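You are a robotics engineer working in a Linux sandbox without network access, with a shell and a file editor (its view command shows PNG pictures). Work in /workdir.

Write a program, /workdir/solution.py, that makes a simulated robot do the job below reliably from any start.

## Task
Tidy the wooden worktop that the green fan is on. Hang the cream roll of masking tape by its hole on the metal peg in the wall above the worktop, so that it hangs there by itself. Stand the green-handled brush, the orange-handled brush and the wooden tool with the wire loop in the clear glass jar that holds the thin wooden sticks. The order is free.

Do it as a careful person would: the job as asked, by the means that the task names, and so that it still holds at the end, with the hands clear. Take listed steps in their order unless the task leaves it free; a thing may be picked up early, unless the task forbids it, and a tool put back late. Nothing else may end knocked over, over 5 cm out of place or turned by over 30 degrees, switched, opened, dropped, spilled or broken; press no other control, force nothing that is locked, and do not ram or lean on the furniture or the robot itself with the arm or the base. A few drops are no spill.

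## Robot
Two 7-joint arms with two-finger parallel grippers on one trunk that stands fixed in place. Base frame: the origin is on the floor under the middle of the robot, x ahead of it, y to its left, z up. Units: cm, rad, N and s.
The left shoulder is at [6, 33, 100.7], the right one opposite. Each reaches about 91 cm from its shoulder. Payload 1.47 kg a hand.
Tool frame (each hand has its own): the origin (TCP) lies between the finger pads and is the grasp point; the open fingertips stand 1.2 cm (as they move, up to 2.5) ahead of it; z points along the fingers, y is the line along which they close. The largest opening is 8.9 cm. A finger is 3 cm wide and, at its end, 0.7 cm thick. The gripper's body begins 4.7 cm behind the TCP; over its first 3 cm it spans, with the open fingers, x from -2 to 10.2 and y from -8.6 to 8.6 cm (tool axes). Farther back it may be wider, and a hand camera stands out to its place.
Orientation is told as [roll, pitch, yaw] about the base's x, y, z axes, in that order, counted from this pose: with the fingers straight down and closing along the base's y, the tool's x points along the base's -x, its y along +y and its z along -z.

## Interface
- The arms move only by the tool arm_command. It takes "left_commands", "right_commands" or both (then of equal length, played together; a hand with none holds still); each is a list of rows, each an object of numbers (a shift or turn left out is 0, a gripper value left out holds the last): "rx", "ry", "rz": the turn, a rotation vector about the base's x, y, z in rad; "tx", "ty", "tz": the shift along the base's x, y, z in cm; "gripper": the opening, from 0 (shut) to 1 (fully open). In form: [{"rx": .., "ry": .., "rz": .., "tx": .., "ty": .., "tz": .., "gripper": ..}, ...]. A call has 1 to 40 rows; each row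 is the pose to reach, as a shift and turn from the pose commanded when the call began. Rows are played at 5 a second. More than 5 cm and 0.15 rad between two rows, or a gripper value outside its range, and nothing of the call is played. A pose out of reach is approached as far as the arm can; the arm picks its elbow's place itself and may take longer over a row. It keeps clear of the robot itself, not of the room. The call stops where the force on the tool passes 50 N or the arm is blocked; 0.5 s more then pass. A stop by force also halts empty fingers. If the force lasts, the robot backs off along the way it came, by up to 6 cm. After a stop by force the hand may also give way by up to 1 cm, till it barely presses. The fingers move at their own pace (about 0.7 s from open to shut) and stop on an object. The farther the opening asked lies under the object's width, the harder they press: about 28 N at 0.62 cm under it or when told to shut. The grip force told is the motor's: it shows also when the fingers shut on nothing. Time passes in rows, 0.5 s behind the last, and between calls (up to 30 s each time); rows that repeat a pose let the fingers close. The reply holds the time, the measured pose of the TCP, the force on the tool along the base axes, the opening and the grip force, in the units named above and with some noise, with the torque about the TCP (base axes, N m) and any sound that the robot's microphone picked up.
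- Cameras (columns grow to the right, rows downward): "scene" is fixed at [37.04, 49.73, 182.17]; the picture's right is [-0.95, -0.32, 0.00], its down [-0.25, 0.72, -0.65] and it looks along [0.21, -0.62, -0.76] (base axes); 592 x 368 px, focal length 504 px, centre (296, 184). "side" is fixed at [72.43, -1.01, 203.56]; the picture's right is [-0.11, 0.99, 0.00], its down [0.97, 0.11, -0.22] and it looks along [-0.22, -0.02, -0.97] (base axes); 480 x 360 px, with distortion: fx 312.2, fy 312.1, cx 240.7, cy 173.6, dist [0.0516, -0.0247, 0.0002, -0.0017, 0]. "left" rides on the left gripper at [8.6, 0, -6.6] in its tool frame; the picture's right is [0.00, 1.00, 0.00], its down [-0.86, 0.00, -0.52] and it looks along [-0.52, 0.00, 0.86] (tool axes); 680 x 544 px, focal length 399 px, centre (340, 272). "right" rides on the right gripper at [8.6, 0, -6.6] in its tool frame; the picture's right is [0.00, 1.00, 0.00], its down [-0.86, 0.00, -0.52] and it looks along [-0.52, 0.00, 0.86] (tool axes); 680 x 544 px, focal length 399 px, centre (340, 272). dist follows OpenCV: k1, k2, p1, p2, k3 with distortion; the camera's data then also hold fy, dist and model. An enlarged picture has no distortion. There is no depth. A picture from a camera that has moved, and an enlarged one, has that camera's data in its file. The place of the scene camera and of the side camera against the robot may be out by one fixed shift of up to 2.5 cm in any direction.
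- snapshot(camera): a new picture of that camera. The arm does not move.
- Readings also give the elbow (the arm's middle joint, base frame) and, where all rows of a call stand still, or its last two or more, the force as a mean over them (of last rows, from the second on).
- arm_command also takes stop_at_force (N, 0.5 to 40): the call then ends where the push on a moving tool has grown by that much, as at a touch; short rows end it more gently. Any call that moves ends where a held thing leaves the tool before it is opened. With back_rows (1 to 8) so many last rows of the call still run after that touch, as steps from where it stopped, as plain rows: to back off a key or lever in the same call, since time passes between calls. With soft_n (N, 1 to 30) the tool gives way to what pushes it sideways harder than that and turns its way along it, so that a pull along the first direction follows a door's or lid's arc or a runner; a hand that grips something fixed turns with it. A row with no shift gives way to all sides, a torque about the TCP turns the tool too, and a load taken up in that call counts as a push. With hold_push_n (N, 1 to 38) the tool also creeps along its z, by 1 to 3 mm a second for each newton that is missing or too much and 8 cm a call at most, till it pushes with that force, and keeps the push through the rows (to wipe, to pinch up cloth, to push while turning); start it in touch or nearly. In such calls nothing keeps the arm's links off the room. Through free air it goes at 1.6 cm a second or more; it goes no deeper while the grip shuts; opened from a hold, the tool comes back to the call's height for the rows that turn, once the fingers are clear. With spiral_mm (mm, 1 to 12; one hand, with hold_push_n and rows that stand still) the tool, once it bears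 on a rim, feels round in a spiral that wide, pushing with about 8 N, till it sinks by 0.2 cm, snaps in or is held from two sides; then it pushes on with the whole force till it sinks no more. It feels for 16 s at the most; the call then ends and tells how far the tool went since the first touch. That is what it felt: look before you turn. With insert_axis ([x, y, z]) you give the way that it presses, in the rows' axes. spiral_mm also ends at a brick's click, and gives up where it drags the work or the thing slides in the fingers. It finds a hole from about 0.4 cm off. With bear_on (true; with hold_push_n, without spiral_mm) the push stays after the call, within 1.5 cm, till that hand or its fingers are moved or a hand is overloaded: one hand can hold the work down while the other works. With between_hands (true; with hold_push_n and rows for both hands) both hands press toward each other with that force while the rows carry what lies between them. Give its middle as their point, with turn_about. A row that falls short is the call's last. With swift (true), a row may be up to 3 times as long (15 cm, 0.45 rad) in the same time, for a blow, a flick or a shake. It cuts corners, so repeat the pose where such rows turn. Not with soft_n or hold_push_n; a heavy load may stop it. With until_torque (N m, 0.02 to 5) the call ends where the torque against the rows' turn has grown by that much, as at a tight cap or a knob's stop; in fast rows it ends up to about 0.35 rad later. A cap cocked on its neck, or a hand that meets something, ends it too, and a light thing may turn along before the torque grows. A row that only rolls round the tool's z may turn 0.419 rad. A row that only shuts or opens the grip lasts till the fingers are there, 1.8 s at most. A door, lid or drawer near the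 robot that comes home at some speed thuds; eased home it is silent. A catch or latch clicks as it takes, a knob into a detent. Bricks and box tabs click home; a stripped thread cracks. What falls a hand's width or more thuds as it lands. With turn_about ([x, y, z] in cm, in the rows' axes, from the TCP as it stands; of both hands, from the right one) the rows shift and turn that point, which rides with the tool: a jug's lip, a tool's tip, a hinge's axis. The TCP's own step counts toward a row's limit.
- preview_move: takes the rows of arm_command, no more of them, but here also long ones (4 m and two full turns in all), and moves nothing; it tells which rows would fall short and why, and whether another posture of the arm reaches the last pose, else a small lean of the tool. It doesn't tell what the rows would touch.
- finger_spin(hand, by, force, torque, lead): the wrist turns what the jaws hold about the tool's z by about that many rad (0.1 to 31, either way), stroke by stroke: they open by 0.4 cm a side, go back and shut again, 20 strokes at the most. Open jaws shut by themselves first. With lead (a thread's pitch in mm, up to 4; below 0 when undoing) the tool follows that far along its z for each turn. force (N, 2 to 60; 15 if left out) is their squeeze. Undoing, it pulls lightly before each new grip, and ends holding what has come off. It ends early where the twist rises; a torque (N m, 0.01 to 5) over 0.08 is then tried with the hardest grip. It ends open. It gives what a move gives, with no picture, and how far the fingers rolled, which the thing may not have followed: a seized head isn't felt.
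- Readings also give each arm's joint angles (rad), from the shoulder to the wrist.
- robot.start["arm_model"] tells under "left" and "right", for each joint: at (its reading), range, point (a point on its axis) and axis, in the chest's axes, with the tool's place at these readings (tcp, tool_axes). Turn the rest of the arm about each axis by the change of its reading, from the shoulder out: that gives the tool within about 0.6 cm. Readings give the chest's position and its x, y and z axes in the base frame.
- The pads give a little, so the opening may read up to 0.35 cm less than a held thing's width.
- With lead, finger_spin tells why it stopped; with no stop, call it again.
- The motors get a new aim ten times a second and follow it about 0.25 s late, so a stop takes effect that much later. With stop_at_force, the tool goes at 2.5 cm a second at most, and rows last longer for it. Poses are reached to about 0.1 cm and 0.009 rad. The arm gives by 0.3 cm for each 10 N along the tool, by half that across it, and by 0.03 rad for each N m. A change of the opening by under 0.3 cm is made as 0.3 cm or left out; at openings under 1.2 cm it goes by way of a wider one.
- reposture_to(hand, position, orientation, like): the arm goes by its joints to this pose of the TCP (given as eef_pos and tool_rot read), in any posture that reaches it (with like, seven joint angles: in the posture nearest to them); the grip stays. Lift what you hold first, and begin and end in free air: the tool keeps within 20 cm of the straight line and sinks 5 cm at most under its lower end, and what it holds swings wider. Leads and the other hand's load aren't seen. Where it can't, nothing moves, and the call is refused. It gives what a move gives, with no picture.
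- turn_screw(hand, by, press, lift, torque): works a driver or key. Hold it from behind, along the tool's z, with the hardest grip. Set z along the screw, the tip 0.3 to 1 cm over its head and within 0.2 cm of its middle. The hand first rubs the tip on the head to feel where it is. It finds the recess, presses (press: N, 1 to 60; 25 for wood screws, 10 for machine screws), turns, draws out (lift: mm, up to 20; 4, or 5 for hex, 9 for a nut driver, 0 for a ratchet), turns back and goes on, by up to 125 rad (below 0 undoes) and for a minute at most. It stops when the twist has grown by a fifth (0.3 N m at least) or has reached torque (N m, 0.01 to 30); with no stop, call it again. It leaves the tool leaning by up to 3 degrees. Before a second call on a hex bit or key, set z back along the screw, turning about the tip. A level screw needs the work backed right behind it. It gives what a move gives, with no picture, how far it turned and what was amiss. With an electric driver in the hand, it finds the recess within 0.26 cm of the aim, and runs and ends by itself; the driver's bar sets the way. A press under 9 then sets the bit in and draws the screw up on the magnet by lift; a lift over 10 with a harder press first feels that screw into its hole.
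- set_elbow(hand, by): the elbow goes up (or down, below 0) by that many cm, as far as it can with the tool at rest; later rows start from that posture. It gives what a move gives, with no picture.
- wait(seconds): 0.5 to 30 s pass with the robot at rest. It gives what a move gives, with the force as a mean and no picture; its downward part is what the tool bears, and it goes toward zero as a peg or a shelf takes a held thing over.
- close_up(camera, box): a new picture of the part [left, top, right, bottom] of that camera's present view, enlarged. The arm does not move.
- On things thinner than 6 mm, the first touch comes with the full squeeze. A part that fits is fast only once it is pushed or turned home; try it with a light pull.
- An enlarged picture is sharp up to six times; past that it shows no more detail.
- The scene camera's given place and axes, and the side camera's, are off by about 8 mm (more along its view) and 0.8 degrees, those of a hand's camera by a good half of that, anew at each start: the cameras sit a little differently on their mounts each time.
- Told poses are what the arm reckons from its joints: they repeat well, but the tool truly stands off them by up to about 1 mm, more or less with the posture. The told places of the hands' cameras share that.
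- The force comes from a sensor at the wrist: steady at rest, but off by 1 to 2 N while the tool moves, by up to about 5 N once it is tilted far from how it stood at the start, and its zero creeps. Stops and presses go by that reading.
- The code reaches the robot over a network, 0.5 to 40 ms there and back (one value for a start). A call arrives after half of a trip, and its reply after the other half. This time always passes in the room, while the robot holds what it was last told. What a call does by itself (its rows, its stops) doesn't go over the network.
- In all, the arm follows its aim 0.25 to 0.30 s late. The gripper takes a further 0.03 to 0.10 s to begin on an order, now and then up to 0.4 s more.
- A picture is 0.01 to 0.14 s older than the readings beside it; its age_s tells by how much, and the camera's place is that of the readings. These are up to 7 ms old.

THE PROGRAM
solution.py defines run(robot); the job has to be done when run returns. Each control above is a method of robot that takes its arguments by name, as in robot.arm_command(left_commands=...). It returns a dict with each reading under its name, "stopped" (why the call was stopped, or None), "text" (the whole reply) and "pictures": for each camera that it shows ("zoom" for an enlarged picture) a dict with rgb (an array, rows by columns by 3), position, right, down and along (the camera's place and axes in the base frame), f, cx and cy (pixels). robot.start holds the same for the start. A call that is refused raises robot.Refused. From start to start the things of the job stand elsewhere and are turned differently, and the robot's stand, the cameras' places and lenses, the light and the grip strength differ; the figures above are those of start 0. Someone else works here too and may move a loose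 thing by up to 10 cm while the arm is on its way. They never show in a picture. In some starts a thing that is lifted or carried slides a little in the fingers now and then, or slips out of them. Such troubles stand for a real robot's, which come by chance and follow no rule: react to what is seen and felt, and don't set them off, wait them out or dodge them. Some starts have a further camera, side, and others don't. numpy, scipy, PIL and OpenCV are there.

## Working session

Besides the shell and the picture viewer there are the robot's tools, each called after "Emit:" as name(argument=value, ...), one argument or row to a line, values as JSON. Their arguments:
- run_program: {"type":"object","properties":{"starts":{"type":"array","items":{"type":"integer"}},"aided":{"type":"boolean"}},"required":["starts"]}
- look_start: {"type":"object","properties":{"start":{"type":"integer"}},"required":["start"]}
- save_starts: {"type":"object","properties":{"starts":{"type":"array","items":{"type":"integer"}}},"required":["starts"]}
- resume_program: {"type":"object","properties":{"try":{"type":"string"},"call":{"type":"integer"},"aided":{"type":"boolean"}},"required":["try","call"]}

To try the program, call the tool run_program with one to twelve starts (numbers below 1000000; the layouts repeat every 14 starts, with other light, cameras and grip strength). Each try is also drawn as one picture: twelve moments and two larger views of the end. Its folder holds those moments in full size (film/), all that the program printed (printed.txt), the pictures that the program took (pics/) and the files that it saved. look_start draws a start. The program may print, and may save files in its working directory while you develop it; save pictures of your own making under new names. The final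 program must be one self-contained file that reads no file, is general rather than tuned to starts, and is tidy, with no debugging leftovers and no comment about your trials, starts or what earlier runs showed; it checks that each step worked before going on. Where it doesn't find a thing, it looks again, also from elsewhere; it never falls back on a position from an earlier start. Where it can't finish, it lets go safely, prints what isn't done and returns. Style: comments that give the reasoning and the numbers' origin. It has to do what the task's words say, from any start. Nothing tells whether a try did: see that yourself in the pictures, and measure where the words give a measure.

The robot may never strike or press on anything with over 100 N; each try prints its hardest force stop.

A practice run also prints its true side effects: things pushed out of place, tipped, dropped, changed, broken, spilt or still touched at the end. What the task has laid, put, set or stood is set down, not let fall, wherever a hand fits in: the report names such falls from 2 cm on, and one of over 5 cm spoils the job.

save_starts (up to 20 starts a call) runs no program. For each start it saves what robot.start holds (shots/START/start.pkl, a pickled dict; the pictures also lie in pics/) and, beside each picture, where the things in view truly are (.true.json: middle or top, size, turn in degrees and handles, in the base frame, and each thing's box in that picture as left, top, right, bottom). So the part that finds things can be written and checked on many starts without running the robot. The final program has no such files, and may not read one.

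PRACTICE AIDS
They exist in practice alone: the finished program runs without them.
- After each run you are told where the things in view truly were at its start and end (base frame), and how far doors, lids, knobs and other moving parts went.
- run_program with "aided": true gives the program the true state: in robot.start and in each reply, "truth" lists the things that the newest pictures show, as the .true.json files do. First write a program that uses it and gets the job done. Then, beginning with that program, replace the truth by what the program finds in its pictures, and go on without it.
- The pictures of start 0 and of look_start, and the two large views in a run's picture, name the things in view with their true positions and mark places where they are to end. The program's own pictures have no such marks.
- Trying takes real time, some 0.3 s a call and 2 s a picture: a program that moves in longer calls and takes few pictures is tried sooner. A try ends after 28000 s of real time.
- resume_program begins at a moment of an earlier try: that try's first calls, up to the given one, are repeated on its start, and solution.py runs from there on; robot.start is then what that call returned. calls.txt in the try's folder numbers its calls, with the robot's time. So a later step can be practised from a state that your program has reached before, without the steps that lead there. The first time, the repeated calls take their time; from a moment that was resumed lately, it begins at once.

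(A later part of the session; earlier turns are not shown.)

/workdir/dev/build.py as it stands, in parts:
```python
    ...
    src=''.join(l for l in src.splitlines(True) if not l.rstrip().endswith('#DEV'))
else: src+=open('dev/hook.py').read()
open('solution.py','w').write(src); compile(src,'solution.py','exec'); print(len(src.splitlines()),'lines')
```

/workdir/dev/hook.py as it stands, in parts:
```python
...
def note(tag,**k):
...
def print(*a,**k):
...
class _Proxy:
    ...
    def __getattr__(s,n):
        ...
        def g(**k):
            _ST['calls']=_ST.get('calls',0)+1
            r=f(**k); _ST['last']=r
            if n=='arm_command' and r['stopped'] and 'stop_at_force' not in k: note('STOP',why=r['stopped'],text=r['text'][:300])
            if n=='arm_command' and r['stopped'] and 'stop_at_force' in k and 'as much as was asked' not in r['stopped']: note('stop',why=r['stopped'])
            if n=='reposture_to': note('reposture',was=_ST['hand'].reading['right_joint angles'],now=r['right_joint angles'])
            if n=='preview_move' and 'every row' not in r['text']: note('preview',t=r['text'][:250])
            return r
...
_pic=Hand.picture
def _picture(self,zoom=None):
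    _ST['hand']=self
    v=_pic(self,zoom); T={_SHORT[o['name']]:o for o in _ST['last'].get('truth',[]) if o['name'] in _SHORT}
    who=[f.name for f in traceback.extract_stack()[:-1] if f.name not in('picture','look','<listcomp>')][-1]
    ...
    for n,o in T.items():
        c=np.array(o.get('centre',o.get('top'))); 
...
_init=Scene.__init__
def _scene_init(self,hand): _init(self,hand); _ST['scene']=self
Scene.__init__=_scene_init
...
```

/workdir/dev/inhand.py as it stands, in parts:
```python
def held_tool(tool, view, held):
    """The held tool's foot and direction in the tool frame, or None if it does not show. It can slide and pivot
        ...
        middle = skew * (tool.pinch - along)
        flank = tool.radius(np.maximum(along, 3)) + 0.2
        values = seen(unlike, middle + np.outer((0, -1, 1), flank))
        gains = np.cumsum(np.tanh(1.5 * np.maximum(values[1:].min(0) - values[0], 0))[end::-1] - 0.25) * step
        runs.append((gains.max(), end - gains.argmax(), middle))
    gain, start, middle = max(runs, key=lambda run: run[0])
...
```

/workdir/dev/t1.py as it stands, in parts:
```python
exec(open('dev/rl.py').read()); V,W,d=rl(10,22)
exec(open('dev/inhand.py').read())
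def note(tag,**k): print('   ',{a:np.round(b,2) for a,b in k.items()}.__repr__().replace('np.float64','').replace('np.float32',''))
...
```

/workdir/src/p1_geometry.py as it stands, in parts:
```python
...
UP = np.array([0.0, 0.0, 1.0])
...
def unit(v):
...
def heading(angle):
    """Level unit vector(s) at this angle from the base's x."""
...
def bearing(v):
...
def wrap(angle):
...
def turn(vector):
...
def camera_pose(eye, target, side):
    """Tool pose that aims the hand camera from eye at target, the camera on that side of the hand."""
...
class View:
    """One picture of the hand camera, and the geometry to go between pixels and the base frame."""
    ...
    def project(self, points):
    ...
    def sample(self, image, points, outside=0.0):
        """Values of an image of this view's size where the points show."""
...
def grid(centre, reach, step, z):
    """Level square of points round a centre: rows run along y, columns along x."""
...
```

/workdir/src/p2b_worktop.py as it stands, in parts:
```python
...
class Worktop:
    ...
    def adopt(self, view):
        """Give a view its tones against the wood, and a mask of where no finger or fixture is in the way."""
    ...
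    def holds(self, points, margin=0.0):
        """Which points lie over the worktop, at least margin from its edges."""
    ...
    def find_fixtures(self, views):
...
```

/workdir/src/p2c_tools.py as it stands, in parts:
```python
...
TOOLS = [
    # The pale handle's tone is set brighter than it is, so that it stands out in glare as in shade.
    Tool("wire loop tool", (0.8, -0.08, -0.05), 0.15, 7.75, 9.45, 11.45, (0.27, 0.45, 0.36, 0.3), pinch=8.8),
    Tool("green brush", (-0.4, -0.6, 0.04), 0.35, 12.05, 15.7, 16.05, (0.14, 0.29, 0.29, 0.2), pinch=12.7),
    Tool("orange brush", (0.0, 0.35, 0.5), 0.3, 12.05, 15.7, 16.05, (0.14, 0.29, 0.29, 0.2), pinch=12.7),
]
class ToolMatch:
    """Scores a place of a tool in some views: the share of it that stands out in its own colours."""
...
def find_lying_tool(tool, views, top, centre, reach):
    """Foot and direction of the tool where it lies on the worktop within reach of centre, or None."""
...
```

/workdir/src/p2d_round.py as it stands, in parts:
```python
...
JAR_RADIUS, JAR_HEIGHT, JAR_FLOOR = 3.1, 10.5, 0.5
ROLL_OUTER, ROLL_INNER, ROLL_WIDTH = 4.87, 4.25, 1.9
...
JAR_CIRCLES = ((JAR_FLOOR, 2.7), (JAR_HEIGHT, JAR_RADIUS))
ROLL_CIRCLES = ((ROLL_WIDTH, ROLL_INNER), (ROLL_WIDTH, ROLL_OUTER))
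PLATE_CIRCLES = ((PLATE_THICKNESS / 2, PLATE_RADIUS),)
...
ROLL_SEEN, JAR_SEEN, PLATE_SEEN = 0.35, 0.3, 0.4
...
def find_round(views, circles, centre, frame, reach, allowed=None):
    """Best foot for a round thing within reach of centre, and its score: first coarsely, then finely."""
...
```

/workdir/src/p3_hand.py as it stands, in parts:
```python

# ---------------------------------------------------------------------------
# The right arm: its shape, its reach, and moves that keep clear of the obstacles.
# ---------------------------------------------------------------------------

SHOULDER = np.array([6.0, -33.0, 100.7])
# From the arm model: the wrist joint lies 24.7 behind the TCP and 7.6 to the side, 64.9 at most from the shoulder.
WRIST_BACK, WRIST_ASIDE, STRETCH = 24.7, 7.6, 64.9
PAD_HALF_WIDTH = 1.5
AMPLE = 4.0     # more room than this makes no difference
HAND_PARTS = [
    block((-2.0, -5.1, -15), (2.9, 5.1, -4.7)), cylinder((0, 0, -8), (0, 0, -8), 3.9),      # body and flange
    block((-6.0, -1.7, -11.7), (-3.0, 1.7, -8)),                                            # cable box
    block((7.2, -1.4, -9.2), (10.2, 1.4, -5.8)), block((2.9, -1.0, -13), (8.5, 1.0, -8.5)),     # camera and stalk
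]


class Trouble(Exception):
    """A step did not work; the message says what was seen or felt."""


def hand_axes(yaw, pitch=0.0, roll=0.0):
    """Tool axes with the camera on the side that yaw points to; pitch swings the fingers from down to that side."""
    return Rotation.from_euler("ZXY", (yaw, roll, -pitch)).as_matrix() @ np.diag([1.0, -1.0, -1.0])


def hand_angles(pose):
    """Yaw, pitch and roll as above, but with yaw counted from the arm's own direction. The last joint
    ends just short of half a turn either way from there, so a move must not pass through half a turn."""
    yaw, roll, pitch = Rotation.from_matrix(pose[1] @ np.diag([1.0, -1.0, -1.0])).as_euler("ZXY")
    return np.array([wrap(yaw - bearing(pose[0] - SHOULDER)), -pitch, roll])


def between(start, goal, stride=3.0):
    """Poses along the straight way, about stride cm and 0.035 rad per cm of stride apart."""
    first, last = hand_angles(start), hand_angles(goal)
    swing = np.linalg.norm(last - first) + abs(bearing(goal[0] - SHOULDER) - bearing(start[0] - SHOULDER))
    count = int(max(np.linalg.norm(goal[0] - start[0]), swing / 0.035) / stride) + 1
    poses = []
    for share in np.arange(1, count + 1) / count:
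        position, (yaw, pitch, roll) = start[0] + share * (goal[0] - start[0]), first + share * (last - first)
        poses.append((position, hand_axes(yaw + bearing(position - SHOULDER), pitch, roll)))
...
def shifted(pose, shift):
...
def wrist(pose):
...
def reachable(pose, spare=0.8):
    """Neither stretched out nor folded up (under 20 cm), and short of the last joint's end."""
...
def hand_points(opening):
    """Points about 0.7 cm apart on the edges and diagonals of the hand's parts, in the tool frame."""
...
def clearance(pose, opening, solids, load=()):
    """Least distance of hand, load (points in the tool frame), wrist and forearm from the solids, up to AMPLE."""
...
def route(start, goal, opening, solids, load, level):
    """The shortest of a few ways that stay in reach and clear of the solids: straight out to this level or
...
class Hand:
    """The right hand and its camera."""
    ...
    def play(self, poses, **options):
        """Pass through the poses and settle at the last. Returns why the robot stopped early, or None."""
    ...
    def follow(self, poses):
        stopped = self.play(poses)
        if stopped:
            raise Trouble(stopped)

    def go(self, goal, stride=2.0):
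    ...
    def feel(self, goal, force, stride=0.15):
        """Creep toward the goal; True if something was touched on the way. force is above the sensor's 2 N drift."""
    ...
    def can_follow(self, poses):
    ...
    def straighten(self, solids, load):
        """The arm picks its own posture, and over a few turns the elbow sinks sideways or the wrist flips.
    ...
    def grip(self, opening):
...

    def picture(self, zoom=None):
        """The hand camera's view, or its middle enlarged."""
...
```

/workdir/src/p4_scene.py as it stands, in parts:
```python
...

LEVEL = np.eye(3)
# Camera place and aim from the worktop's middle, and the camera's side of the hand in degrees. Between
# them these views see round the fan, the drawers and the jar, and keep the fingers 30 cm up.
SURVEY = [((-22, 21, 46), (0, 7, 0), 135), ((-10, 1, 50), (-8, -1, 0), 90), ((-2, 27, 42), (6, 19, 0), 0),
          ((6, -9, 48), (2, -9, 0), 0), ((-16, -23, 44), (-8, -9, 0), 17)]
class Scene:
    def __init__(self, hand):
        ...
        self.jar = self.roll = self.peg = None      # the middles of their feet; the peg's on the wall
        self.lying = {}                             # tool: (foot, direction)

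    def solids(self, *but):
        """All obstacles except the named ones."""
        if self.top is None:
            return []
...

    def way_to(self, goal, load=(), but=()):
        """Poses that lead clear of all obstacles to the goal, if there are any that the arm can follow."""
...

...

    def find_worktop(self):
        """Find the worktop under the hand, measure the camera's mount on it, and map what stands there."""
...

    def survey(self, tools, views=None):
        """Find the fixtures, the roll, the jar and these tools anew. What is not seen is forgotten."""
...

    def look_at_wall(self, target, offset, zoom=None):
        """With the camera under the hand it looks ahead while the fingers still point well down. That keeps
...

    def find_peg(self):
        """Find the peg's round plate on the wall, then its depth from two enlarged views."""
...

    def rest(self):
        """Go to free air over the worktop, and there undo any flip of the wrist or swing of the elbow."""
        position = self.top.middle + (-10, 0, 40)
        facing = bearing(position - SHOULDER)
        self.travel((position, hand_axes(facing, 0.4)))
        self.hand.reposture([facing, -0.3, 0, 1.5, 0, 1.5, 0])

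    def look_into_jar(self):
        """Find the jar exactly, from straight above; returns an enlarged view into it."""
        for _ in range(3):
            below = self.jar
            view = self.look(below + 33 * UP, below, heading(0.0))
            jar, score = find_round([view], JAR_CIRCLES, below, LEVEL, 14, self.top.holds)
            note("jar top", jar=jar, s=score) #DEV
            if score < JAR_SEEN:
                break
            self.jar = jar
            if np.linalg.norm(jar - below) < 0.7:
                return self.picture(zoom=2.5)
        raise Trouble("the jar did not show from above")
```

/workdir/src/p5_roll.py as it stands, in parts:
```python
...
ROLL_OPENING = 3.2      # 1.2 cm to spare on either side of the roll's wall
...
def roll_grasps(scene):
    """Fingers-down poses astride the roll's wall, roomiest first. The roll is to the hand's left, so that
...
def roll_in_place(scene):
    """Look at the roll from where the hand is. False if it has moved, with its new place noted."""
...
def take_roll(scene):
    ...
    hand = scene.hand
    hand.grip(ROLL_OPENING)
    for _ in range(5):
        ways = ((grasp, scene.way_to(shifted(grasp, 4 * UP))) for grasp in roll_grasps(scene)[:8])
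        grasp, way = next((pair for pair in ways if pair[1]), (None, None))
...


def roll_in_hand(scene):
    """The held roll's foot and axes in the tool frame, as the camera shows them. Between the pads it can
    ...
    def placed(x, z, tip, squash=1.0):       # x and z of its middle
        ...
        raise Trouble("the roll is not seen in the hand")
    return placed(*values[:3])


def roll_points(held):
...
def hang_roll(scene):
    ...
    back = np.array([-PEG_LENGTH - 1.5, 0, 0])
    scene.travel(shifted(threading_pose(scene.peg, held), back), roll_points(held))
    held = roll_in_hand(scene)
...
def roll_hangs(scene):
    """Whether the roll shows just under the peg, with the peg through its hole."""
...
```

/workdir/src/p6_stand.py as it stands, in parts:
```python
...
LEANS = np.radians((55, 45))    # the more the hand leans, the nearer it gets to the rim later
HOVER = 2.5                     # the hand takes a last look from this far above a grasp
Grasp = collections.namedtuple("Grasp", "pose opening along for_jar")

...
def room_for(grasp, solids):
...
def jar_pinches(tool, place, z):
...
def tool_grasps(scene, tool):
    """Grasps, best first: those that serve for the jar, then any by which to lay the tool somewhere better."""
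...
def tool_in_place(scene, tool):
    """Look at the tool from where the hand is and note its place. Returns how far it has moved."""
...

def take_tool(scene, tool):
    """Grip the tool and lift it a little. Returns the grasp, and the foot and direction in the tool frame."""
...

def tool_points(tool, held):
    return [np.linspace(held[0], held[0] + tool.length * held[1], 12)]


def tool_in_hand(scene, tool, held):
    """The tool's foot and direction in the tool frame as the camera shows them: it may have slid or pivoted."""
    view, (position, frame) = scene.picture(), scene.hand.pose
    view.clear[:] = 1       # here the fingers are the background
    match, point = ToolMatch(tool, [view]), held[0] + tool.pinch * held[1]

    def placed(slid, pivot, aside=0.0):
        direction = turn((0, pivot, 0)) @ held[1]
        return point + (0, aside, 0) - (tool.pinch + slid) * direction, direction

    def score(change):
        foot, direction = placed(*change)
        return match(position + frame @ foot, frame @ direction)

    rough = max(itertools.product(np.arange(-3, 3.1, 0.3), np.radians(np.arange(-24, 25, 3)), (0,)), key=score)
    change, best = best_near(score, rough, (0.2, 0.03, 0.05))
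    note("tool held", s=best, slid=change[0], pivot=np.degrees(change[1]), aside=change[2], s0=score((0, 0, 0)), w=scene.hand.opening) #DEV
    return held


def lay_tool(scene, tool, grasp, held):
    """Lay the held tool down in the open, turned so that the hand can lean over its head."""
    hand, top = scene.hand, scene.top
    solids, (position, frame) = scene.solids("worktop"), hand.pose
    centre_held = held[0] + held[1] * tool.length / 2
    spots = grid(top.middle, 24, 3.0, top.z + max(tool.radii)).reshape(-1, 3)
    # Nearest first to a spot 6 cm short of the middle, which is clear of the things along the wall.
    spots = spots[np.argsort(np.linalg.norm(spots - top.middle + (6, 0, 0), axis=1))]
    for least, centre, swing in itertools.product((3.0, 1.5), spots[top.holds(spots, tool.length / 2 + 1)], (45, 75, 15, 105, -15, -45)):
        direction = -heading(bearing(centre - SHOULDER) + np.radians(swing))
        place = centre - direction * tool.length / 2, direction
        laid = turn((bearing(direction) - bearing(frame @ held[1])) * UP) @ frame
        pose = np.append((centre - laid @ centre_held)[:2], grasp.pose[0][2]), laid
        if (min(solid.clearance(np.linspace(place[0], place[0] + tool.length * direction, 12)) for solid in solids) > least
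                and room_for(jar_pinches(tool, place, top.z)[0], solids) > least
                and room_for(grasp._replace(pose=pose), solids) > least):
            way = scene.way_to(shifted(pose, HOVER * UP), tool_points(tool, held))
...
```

```bash
cd /workdir && python - <<'E'
p=open('src/p3_hand.py').read()
old=p[p.index('    def picture(self, zoom=None):'):]
new='''    def picture(self, zoom=None, around=None):
        """The hand camera's view, or the part round a pixel (else the middle) enlarged."""
        if zoom:
            size = np.array(self.robot.start["pictures"]["right"]["rgb"].shape[1::-1])
            half = size / zoom / 2
            middle = size / 2 if around is None else np.clip(around, half, size - half)
            box = np.concatenate([middle - half, middle + half]).round().astype(int).tolist()
            picture = self.robot.close_up(camera="right", box=box)["pictures"]["zoom"]
        else:
            picture = self.robot.snapshot(camera="right")["pictures"]["right"]
        return View(picture, self.pose, self.opening, self.mount)
'''
p=p.replace(old,new); open('src/p3_hand.py','w').write(p)

c=open('src/p2c_tools.py').read()
ih=open('dev/inhand.py').read()
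ih=ih.replace('''        flank = tool.radius(np.maximum(along, 3)) + 0.2
        values = seen(unlike, middle + np.outer((0, -1, 1), flank))
        gains = np.cumsum(np.tanh(1.5 * np.maximum(values[1:].min(0) - values[0], 0))[end::-1] - 0.25) * step
''','''        inside = seen(unlike, middle + np.outer((-0.6, 0, 0.6), tool.radius(along))).mean(0)
        flanks = seen(unlike, middle + np.outer((-1, 1), tool.radius(np.maximum(along, 3)) + 0.2)).min(0)
        gains = np.cumsum(np.tanh(1.5 * np.maximum(flanks - inside, 0))[end::-1] - 0.25) * step
''')
c+='\n\n'+ih+'''

def standing_score(tool, view, jar):
    """How well the tool shows standing in the jar in a view from the side, leaning any way."""
    match, side = ToolMatch(tool, [view]), unit(np.cross(UP, view.eye - jar))
    offsets = np.arange(-2.7, 2.8, 0.15)        # across the jar, at its floor and at its rim
    return max(match(jar + JAR_FLOOR * UP + low * side, unit((high - low) * side + (JAR_HEIGHT - JAR_FLOOR) * UP))
               for low, high in itertools.product(offsets, offsets))
'''
open('src/p2c_tools.py','w').write(c)

s=open('src/p4_scene.py').read()
s=s.replace('''        self.lying = {}                             # tool: (foot, direction)
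''','''        self.lying = {}                             # tool: (foot, direction)
        self.load = []                              # points of what the hand holds, in the tool frame
        self.taken_at = None                        # the pose and the opening with which it was picked up
        self.surveys = 0
''')
old=s[s.index('    def way_to('):s.index('    def find_worktop(')]
new='''    def reach(self, goal):
        """Go to the goal clear of all obstacles. False, without a move, if there is no way that the arm can follow."""
        hand, solids = self.hand, self.solids()
        # Crossing 18 cm above the worktop, the forearm passes over the jar however the elbow swings meanwhile.
        way = route(hand.pose, goal, hand.opening, solids, self.load, self.top.z + 18 if self.top else 0)
        if way is None or not hand.can_follow(way[0] + way[1]):
            return False
        hand.follow(way[0])
        hand.straighten(solids, self.load)
        hand.follow(way[1])
        return True

    def travel(self, goal):
        if not self.reach(goal):
            raise Trouble("no clear way for the arm")

    def picture(self, zoom=None, around=None):
        view = self.hand.picture(zoom, around)
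        return self.top.adopt(view) if self.top else view

    def look(self, eye, target, side, zoom=None):
        """Picture of the target from eye, or from as near to it as the arm reaches."""
        inward = unit((SHOULDER - eye) * (1, 1, 0))
        poses = [camera_pose(eye + back * inward, target, side) for back in range(0, 30, 2)]
        self.travel(next((pose for pose in poses if reachable(pose, 2.0)), poses[-1]))
        return self.picture(zoom)

    def survey_views(self, middle):
        """The survey's views. Each round stands a little elsewhere, against glare and blind spots."""
        offset = 4.0 * heading(2.4 * self.surveys) * (self.surveys > 0)
        self.surveys += 1
        return [self.look(middle + eye + offset, middle + aim + offset, heading(np.radians(side)))
                for eye, aim, side in SURVEY]

'''
s=s.replace(old,new)
old=s[s.index('    def survey(self'):s.index('    def look_at_wall(')]
new='''    def survey(self, things):
        """Find the fixtures, the jar and these things anew. What is not seen is forgotten."""
        if self.top is None:
            views = self.find_worktop()
        else:
            views = self.survey_views(self.top.middle)
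            self.top.find_fixtures(views)
        top = self.top
        roll, score = find_round(views, ROLL_CIRCLES, top.middle, LEVEL, 32, top.holds)
        self.roll = roll if score > ROLL_SEEN else None
        # The roll's rings partly match the jar's circles, so its place is left out.
        jar, score = find_round(views, JAR_CIRCLES, top.middle, LEVEL, 32, lambda places: top.holds(places) & (
            self.roll is None or np.linalg.norm(places - roll, axis=-1) > ROLL_OUTER + 2))
        self.jar = jar if score > 0.2 else None     # these views are from farther off and aslant
        places = {tool: find_lying_tool(tool, views, top, top.middle, 34) for tool in TOOLS if tool in things}
        self.lying = {tool: place for tool, place in places.items() if place}
        note("survey", roll=self.roll, jar=self.jar, js=score, **{t.name[:4]: p[0] for t, p in self.lying.items()}) #DEV
        if self.jar is None:
            raise Trouble("the jar was not found")

'''
s=s.replace(old,new)
old=s[s.index('    def rest(self'):]
new='''    def rest(self):
        """Go to free air over the worktop, where there is room to undo even a flip of the wrist."""
        position = self.top.middle + (-10, 0, 40)
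        self.travel((position, hand_axes(bearing(position - SHOULDER), 0.4)))

    def look_into_jar(self):
        """Find the jar exactly, from straight above. The camera is aimed 8 cm beside it, so that the fingers
        and what they hold do not hide it. Returns that view and an enlarged one into the jar."""
        for _ in range(3):
            below = self.jar
            view = self.look(below + 36 * UP, below + (8, 0, 0), heading(np.pi / 2))
            jar, score = find_round([view], JAR_CIRCLES, below, LEVEL, 14, self.top.holds)
            note("jar top", jar=jar, s=score) #DEV
            if score < JAR_SEEN:
                break
            self.jar = jar
            if np.linalg.norm(jar - below) < 0.7:
                return view, self.picture(3, view.project(jar))
        raise Trouble("the jar did not show from above")

    def shut_on(self, name, least, most, load):
        """Grip a thing of this width and lift it a little."""
        hand = self.hand
        self.taken_at = hand.pose, hand.opening
        hand.grip(0)
        note("grip", w=hand.opening) #DEV
        if not least < hand.opening < most:
            hand.grip(self.taken_at[1])
            raise Trouble(f"the fingers did not shut on the {name}")
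        self.load = load
        hand.go(shifted(hand.pose, HOVER * UP), 1.0)

    def let_go(self, opening):
        self.hand.grip(opening)
        self.load = []

    def set_down(self, pose, opening):
        """From just above this pose, lower the load till it bears on the worktop, and let go."""
        if not self.hand.feel(shifted(pose, -0.6 * UP), 3.0):
            raise Trouble("the worktop was not felt under the load")
        self.let_go(opening)
        self.hand.go(shifted(self.hand.pose, HOVER * UP), 1.0)
'''
s=s.replace(old,new)
s=s.replace('LEVEL = np.eye(3)\n','LEVEL = np.eye(3)\nHOVER = 2.5     # the hand takes a last look from this far above a grasp\n')
open('src/p4_scene.py','w').write(s)
p=open('src/p3_hand.py').read()
p=p.replace('''        stopped = self.play(poses)
        if stopped:''','''        stopped = poses and self.play(poses)
        if stopped:''')
open('src/p3_hand.py','w').write(p)

r=open('src/p5_roll.py').read()
old=r[r.index('        ways = ((grasp, scene.way_to'):r.index('def roll_in_hand')]
new='''        grasp = next((grasp for grasp in roll_grasps(scene)[:8] if scene.reach(shifted(grasp, 4 * UP))), None)
        if grasp is None:
            raise Trouble("the hand cannot get at the roll")
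        if not roll_in_place(scene):
            continue
        if not hand.feel(grasp, 3.0, 0.3) and roll_in_place(scene):
            break
        hand.go(shifted(hand.pose, 4 * UP))
    else:
        raise Trouble("the fingers did not come down astride the roll's wall")
    (position, tool), foot, scene.roll = hand.pose, scene.roll, None
    # The flat pads bridge the curved 0.65 cm wall, so they stop at about 0.85.
    scene.shut_on("roll's wall", 0.4, 1.4, roll_points(((foot - position) @ tool, tool.T)))


'''
r=r.replace(old,new)
r=r.replace('''    return placed(*values[:3])
''','''    held = placed(*values[:3])
    scene.load = roll_points(held)
    return held
''')
r=r.replace('back), roll_points(held))','back))').replace('''    hand.grip(ROLL_OPENING)
    hand.go(shifted(hand.pose, -3''','''    scene.let_go(ROLL_OPENING)
    hand.go(shifted(hand.pose, -3''')
open('src/p5_roll.py','w').write(r)

t=open('src/p6_stand.py').read()
t=t.replace('HOVER = 2.5                     # the hand takes a last look from this far above a grasp\n','')
old=t[t.index('def take_tool('):]
new='''def tool_points(tool, held):
    return [np.linspace(held[0], held[0] + tool.length * held[1], 12)]


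def take_tool(scene, tool):
    """Grip the tool and lift it a little. Returns the grasp, and the foot and direction in the tool frame."""
    hand = scene.hand
    for _ in range(5):
        for grasp in tool_grasps(scene, tool):
            hand.grip(grasp.opening)
            if scene.reach(shifted(grasp.pose, HOVER * UP)):
                break
        else:
            raise Trouble(f"the hand cannot get at the {tool.name}")
        note("grasp", tool=tool.name, s=grasp.along, jar=grasp.for_jar, ang=np.degrees(hand_angles(grasp.pose)), op=grasp.opening, room=room_for(grasp, scene.solids("worktop", tool.name)), j=hand.reading["right_joint angles"]) #DEV
        foot, direction = scene.lying[tool]
        if tool_in_place(scene, tool) > 0.7:
            continue
        seen = scene.lying[tool]
        pose = shifted(grasp.pose, (seen[0] - foot + grasp.along * (seen[1] - direction)) * (1, 1, 0))
        hand.go(shifted(pose, HOVER * UP))
        if not hand.feel(shifted(pose, 0.4 * UP), 3.0, 0.3):
            hand.feel(shifted(pose, -0.5 * UP), 3.0, 0.08)      # slowly, so that the pads barely press the wood
        note("touch", dz=hand.pose[0][2] - pose[0][2]) #DEV
        # Higher than the wood, the fingers have come down on the tool or on something else.
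        if abs(hand.pose[0][2] - pose[0][2]) < 0.3 and tool_in_place(scene, tool) < 0.5:
            break
        hand.go(shifted(pose, HOVER * UP), 1.0)
    else:
        raise Trouble(f"the fingers did not come down astride the {tool.name}")
    hand.go(shifted(hand.pose, 0.05 * UP))
    # Shutting, the pads centre the tool and turn it square to them.
    (position, frame), (foot, direction), across = hand.pose, scene.lying.pop(tool), np.array([1, 0, 1])
    point, direction = (foot + grasp.along * direction - position) @ frame * across, unit(direction @ frame * across)
    held, width = (point - grasp.along * direction, direction), 2 * tool.radius(grasp.along)
    scene.shut_on(tool.name, max(width - 0.4, 0.2), width + 0.35, tool_points(tool, held))
    return grasp, held


def lay_tool(scene, tool, grasp, held):
    """Lay the held tool down in the open, turned so that the hand can lean over its head."""
    top, solids, frame = scene.top, scene.solids("worktop"), scene.hand.pose[1]
    centre_held = held[0] + held[1] * tool.length / 2
    spots = grid(top.middle, 24, 3.0, top.z + max(tool.radii)).reshape(-1, 3)
    # Nearest first to a spot 6 cm short of the middle, which is clear of the things along the wall.
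    spots = spots[np.argsort(np.linalg.norm(spots - top.middle + (6, 0, 0), axis=1))]
    spots = spots[top.holds(spots, tool.length / 2 + 1)]
    for least, centre, swing in itertools.product((3.0, 1.5), spots, (45, 75, 15, 105, -15, -45)):
        direction = -heading(bearing(centre - SHOULDER) + np.radians(swing))
        place = centre - direction * tool.length / 2, direction
        laid = turn((bearing(direction) - bearing(frame @ held[1])) * UP) @ frame
        pose = np.append((centre - laid @ centre_held)[:2], scene.taken_at[0][0][2]), laid
        if (min(solid.clearance(tool_points(tool, place)[0]) for solid in solids) > least
                and room_for(jar_pinches(tool, place, top.z)[0], solids) > least
                and room_for(grasp._replace(pose=pose), solids) > least
                and scene.reach(shifted(pose, HOVER * UP))):
            break
    else:
        raise Trouble(f"no free place to lay the {tool.name}")
    scene.picture() #DEV
    scene.set_down(pose, grasp.opening)
    scene.lying[tool] = place
    note("laid", foot=place[0], yaw=np.degrees(bearing(place[1]))) #DEV


def tool_in_hand(scene, tool, held, view=None):
    held = held_tool(tool, view or scene.picture(), held)
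    if held is None:
        raise Trouble(f"the {tool.name} is not seen in the hand")
    note("   est in hand", at=held[0] + held[1] * tool.length / 2, w=scene.hand.opening) #DEV
    scene.load = tool_points(tool, held)
    return held


ENTRY_RADIUS = 1.8      # the foot goes down this far from the jar's axis, on the hand's side of the sticks


def entry_sides(jar, view):
    """Sides of the jar (as angles), freest first. From above, an empty jar shows only circles:
    any edge across them belongs to something that stands in it."""
    offsets = grid((0, 0), JAR_RADIUS, 0.05, 0)
    sheet = cv2.GaussianBlur(view.sample(view.tone, jar + JAR_HEIGHT * UP + offsets), (0, 0), 1.5)
    gx, gy = (cv2.Sobel(sheet, cv2.CV_32F, *order) / 2 for order in ((1, 0), (0, 1)))
    radius, angle = np.linalg.norm(offsets, axis=-1), np.arctan2(offsets[..., 1], offsets[..., 0])
    across = np.linalg.norm(gx * offsets[..., 1:2] - gy * offsets[..., :1], axis=-1) / np.maximum(radius, 0.5)
    # The floor shows within 2 cm of the middle, and feet there do no harm. What shows further out leans on the rim.
    clutter = np.clip(across / 0.1 - 0.5, 0, 1) * (radius > 2.1) * (radius < JAR_RADIUS - 0.1)
    costs = {side: np.sum(clutter * np.exp(-(wrap(angle - side) / 1.0) ** 2)) for side in np.radians(np.arange(-180, 180, 10))}
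    note("sides", best=[(int(round(np.degrees(s))), int(costs[s])) for s in sorted(costs, key=costs.get)[:4]]) #DEV
    return sorted(costs, key=costs.get)


def holding_pose(held, foot, side):
    """Hand pose, on that side, that has the held tool's foot at this place. Its head leans 4 degrees
    away from the hand, so that it tips toward the far rim when it is let go."""
    frame = hand_axes(side, np.arctan2(held[1][0], -held[1][2]) + np.radians(4))
    return foot - frame @ held[0], frame


def stand_tool(scene, tool, held):
    hand = scene.hand
    held = tool_in_hand(scene, tool, held)
    view, enlarged = scene.look_into_jar()
    held = tool_in_hand(scene, tool, held, view)
    above = (JAR_HEIGHT + 1.0) * UP
    for side in entry_sides(scene.jar, enlarged):
        out = heading(side)
        # The foot comes in over the rim from outside the sticks' reach.
        outside = holding_pose(held, scene.jar + 7 * out + above, side)
        lowest = holding_pose(held, scene.jar + ENTRY_RADIUS * out + 2 * UP, side)
        if (reachable(outside, 2.0) and reachable(lowest) and clearance(lowest, 1.8, scene.solids("jar", "sticks")) > 1.0
                and scene.reach(outside)):
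            break
    else:
        raise Trouble("the hand cannot get at the jar")
    held = tool_in_hand(scene, tool, held)
    entry = holding_pose(held, scene.jar + ENTRY_RADIUS * out + above, side)
    hand.go(entry, 1.0)
    held = tool_in_hand(scene, tool, held)
    # Down till the foot feels the floor or the fingers are 0.35 cm above the rim.
    points = entry[0] + hand_points(1.8) @ entry[1].T - scene.jar
    over_rim = points[np.linalg.norm(points[:, :2], axis=1) < JAR_RADIUS + 0.3]
    depth = min(over_rim[:, 2].min() - JAR_HEIGHT - 0.35, above[2] - JAR_FLOOR + 0.4)
    touched = hand.feel(shifted(entry, -depth * UP), 2.5, 0.3)
    foot = hand.pose[0] + hand.pose[1] @ held[0] - scene.jar
    jar, score = find_round([scene.picture()], JAR_FOOT_CIRCLES, scene.jar, LEVEL, 1.0)
    note("inserted", side=np.degrees(side), touched=touched, foot=foot, depth=depth, js=score, jd=jar - scene.jar) #DEV
    scene.let_go(1.8)
    hand.go(shifted(hand.pose, -3 * hand.pose[1][:, 2] + 2 * out), 0.7)
    hand.go(shifted(hand.pose, 4 * UP + 3 * out))


def tidy_tool(scene, tool):
    for _ in range(4):
        grasp, held = take_tool(scene, tool)
        if grasp.for_jar:
            return stand_tool(scene, tool, held)
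        lay_tool(scene, tool, grasp, held)
    raise Trouble(f"the {tool.name} could not be turned to suit the hand")


def tool_stands(scene, tool):
    """Whether the tool shows in the jar."""
    for offset in ((-17, 4, 30), (-5, 17, 30)):
        view = scene.look(scene.jar + offset, scene.jar + 5 * UP, -UP, zoom=2)
        note("stands", s=[standing_score(t, view, scene.jar) for t in TOOLS]) #DEV
    return True
'''
t=t.replace(old,new)
open('src/p6_stand.py','w').write(t)
d=open('src/p2d_round.py').read()
d=d.replace('ROLL_CIRCLES = ','JAR_FOOT_CIRCLES = ((JAR_FLOOR, 2.7), (0.05, JAR_RADIUS))      # from the side, the rim hardly shows\nROLL_CIRCLES = ',1)
open('src/p2d_round.py','w').write(d)
open('src/p7_run.py','w').write('''

# ---------------------------------------------------------------------------
# The job.
# ---------------------------------------------------------------------------

ROLL = collections.namedtuple("Thing", "name")("roll of tape")
SETBACKS = 4


def park_left_arm(robot):
    """The right arm works alone and reaches across to about y = 20; the left hand waits well clear of that."""
    shift = max(42 - robot.start["left_eef_pos"][1], 0)
    robot.arm_command(left_commands=[{"ty": float(y)} for y in np.linspace(0, shift, 14)[1:]])


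def tidy(scene, thing):
    """Put the thing in its place if it lies on the worktop, and see that it is there."""
    if thing is ROLL:
        if scene.peg is None:
            scene.find_peg()
        if scene.roll is not None:
            hang_roll(scene)
        if not roll_hangs(scene):
            raise Trouble("the roll is not seen on the peg")
    else:
        if thing in scene.lying:
            tidy_tool(scene, thing)
        if not tool_stands(scene, thing):
            raise Trouble(f"the {thing.name} is not seen in the jar")


def recover(scene):
    """Put what the hand still holds back where it came from, and withdraw."""
    scene.picture() #DEV
    if scene.load and scene.hand.opening > 0.15:
        pose, opening = scene.taken_at
        scene.travel(shifted(pose, HOVER * UP))
        scene.set_down(pose, opening)
    scene.load = []
    if scene.top:
        scene.rest()


def run(robot):
    scene, undone, setbacks, surveyed = Scene(Hand(robot)), [ROLL, *TOOLS], 0, False
    park_left_arm(robot)
    while undone and setbacks < SETBACKS:
        try:
            if not surveyed:
                if setbacks:
                    recover(scene)
                scene.survey(undone)
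                surveyed = True
            tidy(scene, undone[0])
            undone.pop(0)
        except (Trouble, robot.Refused) as trouble:
            print(f"{undone[0].name}: {trouble}")
            undone.append(undone.pop(0))
            setbacks, surveyed = setbacks + 1, False
    recover(scene)
    for thing in undone:
        print(f"Not done: the {thing.name} is not in its place.")
''')
h=open('dev/hook.py').read()
h=h.replace('def _picture(self,zoom=None):','def _picture(self,zoom=None,around=None):').replace('_pic(self,zoom)','_pic(self,zoom,around)')
h=h.replace("            if n=='reposture_to': note('reposture',was=_ST['hand'].reading['right_joint angles'],now=r['right_joint angles'])\n","")
h=h.replace("_ST['scene']=self","_ST['scene']=self; _ST['hand']=hand")
open('dev/hook.py','w').write(h)
E
python dev/build.py
```

```text
1468 lines
```

Emit:
run_program(
  starts=[30,31,32],
  aided=true,
)

```text
start 30: the program ran to its end; ended at 434 s after 226 calls; force stops 0; side effects: none; picture: runs/011_start30/film.png
truly, at the start (base frame, cm): masking tape roll middle [53.8, -27.0, 87.9], turned -90.0 degrees; wall peg top [81.5, 0.0, 127.5], turned -90.0 degrees; worn green brush middle [44.9, -3.0, 87.3], turned 123.0 degrees; stick jar top [49.8, -46.0, 87.5], turned -90.0 degrees; worn orange brush middle [40.4, -19.9, 87.3], turned -108.0 degrees; wire loop tool middle [51.8, -35.7, 87.4], turned 179.0 degrees; tap spout middle [71.7, 37.5, 113.0], turned to 0.0 degrees (shut 0.0, open 60.0)
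truly, at the end (base frame, cm): masking tape roll middle [53.8, -27.0, 87.9], turned -90.0 degrees; wall peg top [81.5, 0.0, 127.5], turned -90.0 degrees; worn green brush middle [48.2, -45.6, 95.2], turned 27.0 degrees; stick jar top [49.8, -46.0, 87.5], turned -90.0 degrees; worn orange brush middle [49.5, -46.4, 95.0], turned 60.0 degrees; wire loop tool middle [34.7, -6.3, 87.4], turned -91.0 degrees; fan rotor middle [67.8, -10.0, 100.5], turned to -0.0 degrees (shut 0.0, open 360.0); wooden dowel middle [48.7, -46.2, 94.4], turned -158.0 degrees; wooden dowel middle [49.0, -46.5, 94.3], turned -157.0 degrees; wooden dowel middle [49.3, -47.6, 95.0], turned -156.0 degrees; wooden dowel middle [50.2, -47.1, 94.4], turned -39.0 degrees; tap spout middle [71.7, 37.5, 113.0], turned to 0.0 degrees (shut 0.0, open 60.0); stick jar middle [49.8, -46.0, 92.3], turned -90.0 degrees; small drying fan middle [68.0, -10.0, 98.0], turned -90.0 degrees; small rings drawer middle [70.5, -34.7, 93.6], slid to 0.0 (shut 0.0, open 8.5); dial middle [37.0, -48.0, 91.8], turned to 0.0 degrees (shut 0.0, open 355.0)
truly, parts that move: tap spout turns from 0 (shut) to 60 (open) degrees: 0 at the start, 0 to 0 on the way, 0 at the end; fan rotor turns from 0 (shut) to 360 (open) degrees: -0 at the start, -0 to -0 on the way, -0 at the end; fan switch slides from 0 (shut) to 14 (open) mm: 0 at the start, 0 to 0 on the way, 0 at the end; dial turns from 0 (shut) to 355 (open) degrees: 0 at the start, 0 to 0 on the way, 0 at the end; small rings drawer slides from 0 (shut) to 85 (open) mm: 0 at the start, 0 to 0 on the way, 0 at the end; small beads drawer slides from 0 (shut) to 85 (open) mm: 0 at the start, 0 to 0 on the way, 0 at the end; small bells drawer slides from 0 (shut)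 to 85 (open) mm: 0 at the start, 0 to 0 on the way, 0 at the end; top drawer slides from 0 (shut) to 445 (open) mm: 0 at the start, 0 to 0 on the way, 0 at the end
roll of tape: no clear way for the arm
wire loop tool: the wire loop tool is not seen in the hand
green brush: no clear way for the arm
orange brush: no clear way for the arm
Not done: the roll of tape is not in its place.
Not done: the wire loop tool is not in its place.
Not done: the green brush is not in its place.
Not done: the orange brush is not in its place.

start 31: the program ran to its end; ended at 537 s after 266 calls; force stops 0; side effects: none; picture: runs/011_start31/film.png
truly, at the start (base frame, cm): masking tape roll middle [53.8, -22.0, 87.9], turned -90.0 degrees; wall peg top [81.5, 5.0, 127.5], turned -90.0 degrees; worn green brush middle [36.4, 6.2, 87.3], turned -177.0 degrees; stick jar top [49.8, -41.0, 87.5], turned -90.0 degrees; worn orange brush middle [64.1, 7.6, 87.3], turned 168.0 degrees; wire loop tool middle [59.2, -37.9, 87.4], turned 70.0 degrees
truly, at the end (base frame, cm): masking tape roll middle [81.0, 4.9, 123.5], turned -85.0 degrees; wall peg top [81.5, 5.0, 127.5], turned -90.0 degrees; worn green brush middle [48.2, -40.5, 95.1], turned 23.0 degrees; stick jar top [49.8, -41.0, 87.5], turned -90.0 degrees; worn orange brush middle [50.4, -40.1, 95.5], turned 70.0 degrees; wire loop tool middle [59.2, -37.9, 87.4], turned 70.0 degrees; fan rotor middle [67.8, -5.0, 100.5], turned to -0.0 degrees (shut 0.0, open 360.0); wooden dowel middle [48.7, -41.1, 94.4], turned -160.0 degrees; wooden dowel middle [49.0, -41.5, 94.3], turned -160.0 degrees; wooden dowel middle [49.3, -42.6, 95.0], turned -156.0 degrees; wooden dowel middle [50.2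, -42.1, 94.4], turned -39.0 degrees; stick jar middle [49.8, -41.0, 92.3], turned -90.0 degrees; small drying fan middle [68.0, -5.0, 98.0], turned -90.0 degrees; small rings drawer middle [70.5, -29.7, 93.6], slid to 0.0 (shut 0.0, open 8.5); wooden bead middle [67.3, -35.6, 93.1], turned -90.0 degrees; dial middle [37.0, -43.0, 91.8], turned to 0.0 degrees (shut 0.0, open 355.0)
truly, parts that move: fan rotor turns from 0 (shut) to 360 (open) degrees: -0 at the start, -0 to -0 on the way, -0 at the end; fan switch slides from 0 (shut) to 14 (open) mm: 0 at the start, 0 to 0 on the way, 0 at the end; dial turns from 0 (shut) to 355 (open) degrees: 0 at the start, 0 to 0 on the way, 0 at the end; small rings drawer slides from 0 (shut) to 85 (open) mm: 0 at the start, 0 to 0 on the way, 0 at the end; tap spout turns from 0 (shut) to 60 (open) degrees: 0 at the start, 0 to 0 on the way, 0 at the end; small beads drawer slides from 0 (shut) to 85 (open) mm: 0 at the start, 0 to 0 on the way, 0 at the end; small bells drawer slides from 0 (shut) to 85 (open) mm: 0 at the start, 0 to 0 on the way, 0 at the end; small hooks drawer slides from 0 (shut) to 85 (open) mm: 0 at the start, 0 to 0 on the way, 0 at the end
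wire loop tool: the wire loop tool is no longer where it was seen
green brush: no clear way for the arm
orange brush: no clear way for the arm
wire loop tool: the wire loop tool is no longer where it was seen
Not done: the green brush is not in its place.
Not done: the orange brush is not in its place.
Not done: the wire loop tool is not in its place.

start 32: the program ran to its end; ended at 465 s after 229 calls; force stops 0; side effects: none; picture: runs/011_start32/film.png
truly, at the start (base frame, cm): masking tape roll middle [53.8, -27.0, 87.9], turned -90.0 degrees; wall peg top [81.5, 0.0, 127.5], turned -90.0 degrees; worn green brush middle [38.2, -11.0, 87.3], turned 168.0 degrees; stick jar top [49.8, -46.0, 87.5], turned -90.0 degrees; worn orange brush middle [48.7, -2.7, 87.3], turned 156.0 degrees; wire loop tool middle [53.8, -38.0, 87.4], turned -28.0 degrees; tap spout middle [71.7, 37.5, 113.0], turned to 0.0 degrees (shut 0.0, open 60.0)
truly, at the end (base frame, cm): masking tape roll middle [53.8, -27.0, 87.9], turned -90.0 degrees; wall peg top [81.5, 0.0, 127.5], turned -90.0 degrees; worn green brush middle [50.2, -46.7, 94.9], turned 85.0 degrees; stick jar top [49.8, -46.0, 87.5], turned -90.0 degrees; worn orange brush middle [49.7, -46.4, 95.0], turned 80.0 degrees; wire loop tool middle [53.8, -38.0, 87.4], turned -28.0 degrees; fan rotor middle [67.8, -10.0, 100.5], turned to -0.0 degrees (shut 0.0, open 360.0); wooden dowel middle [48.7, -46.2, 94.4], turned -157.0 degrees; wooden dowel middle [49.1, -46.5, 94.3], turned -155.0 degrees; wooden dowel middle [49.3, -47.6, 95.0], turned -156.0 degrees; wooden dowel middle [50.2, -47.1, 94.4], turned -39.0 degrees; tap spout middle [71.7, 37.5, 113.0], turned to 0.0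 degrees (shut 0.0, open 60.0); stick jar middle [49.8, -46.0, 92.3], turned -90.0 degrees; small drying fan middle [68.0, -10.0, 98.0], turned -90.0 degrees; small rings drawer middle [70.5, -34.7, 93.6], slid to 0.0 (shut 0.0, open 8.5); dial middle [37.0, -48.0, 91.8], turned to 0.0 degrees (shut 0.0, open 355.0)
truly, parts that move: tap spout turns from 0 (shut) to 60 (open) degrees: 0 at the start, 0 to 0 on the way, 0 at the end; fan rotor turns from 0 (shut) to 360 (open) degrees: -0 at the start, -0 to -0 on the way, -0 at the end; fan switch slides from 0 (shut) to 14 (open) mm: 0 at the start, 0 to 0 on the way, 0 at the end; small rings drawer slides from 0 (shut) to 85 (open) mm: 0 at the start, 0 to 0 on the way, 0 at the end; dial turns from 0 (shut) to 355 (open) degrees: 0 at the start, 0 to 0 on the way, 0 at the end; small beads drawer slides from 0 (shut) to 85 (open) mm: 0 at the start, 0 to 0 on the way, 0 at the end; small bells drawer slides from 0 (shut) to 85 (open) mm: 0 at the start, 0 to 0 on the way, 0 at the end; small hooks drawer slides from 0 (shut) to 85 (open) mm: 0 at the start, 0 to 0 on the way, 0 at the end
roll of tape: no clear way for the arm
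wire loop tool: the wire loop tool is no longer where it was seen
green brush: no clear way for the arm
orange brush: no clear way for the arm
Not done: the roll of tape is not in its place.
Not done: the wire loop tool is not in its place.
Not done: the green brush is not in its place.
Not done: the orange brush is not in its place.
```

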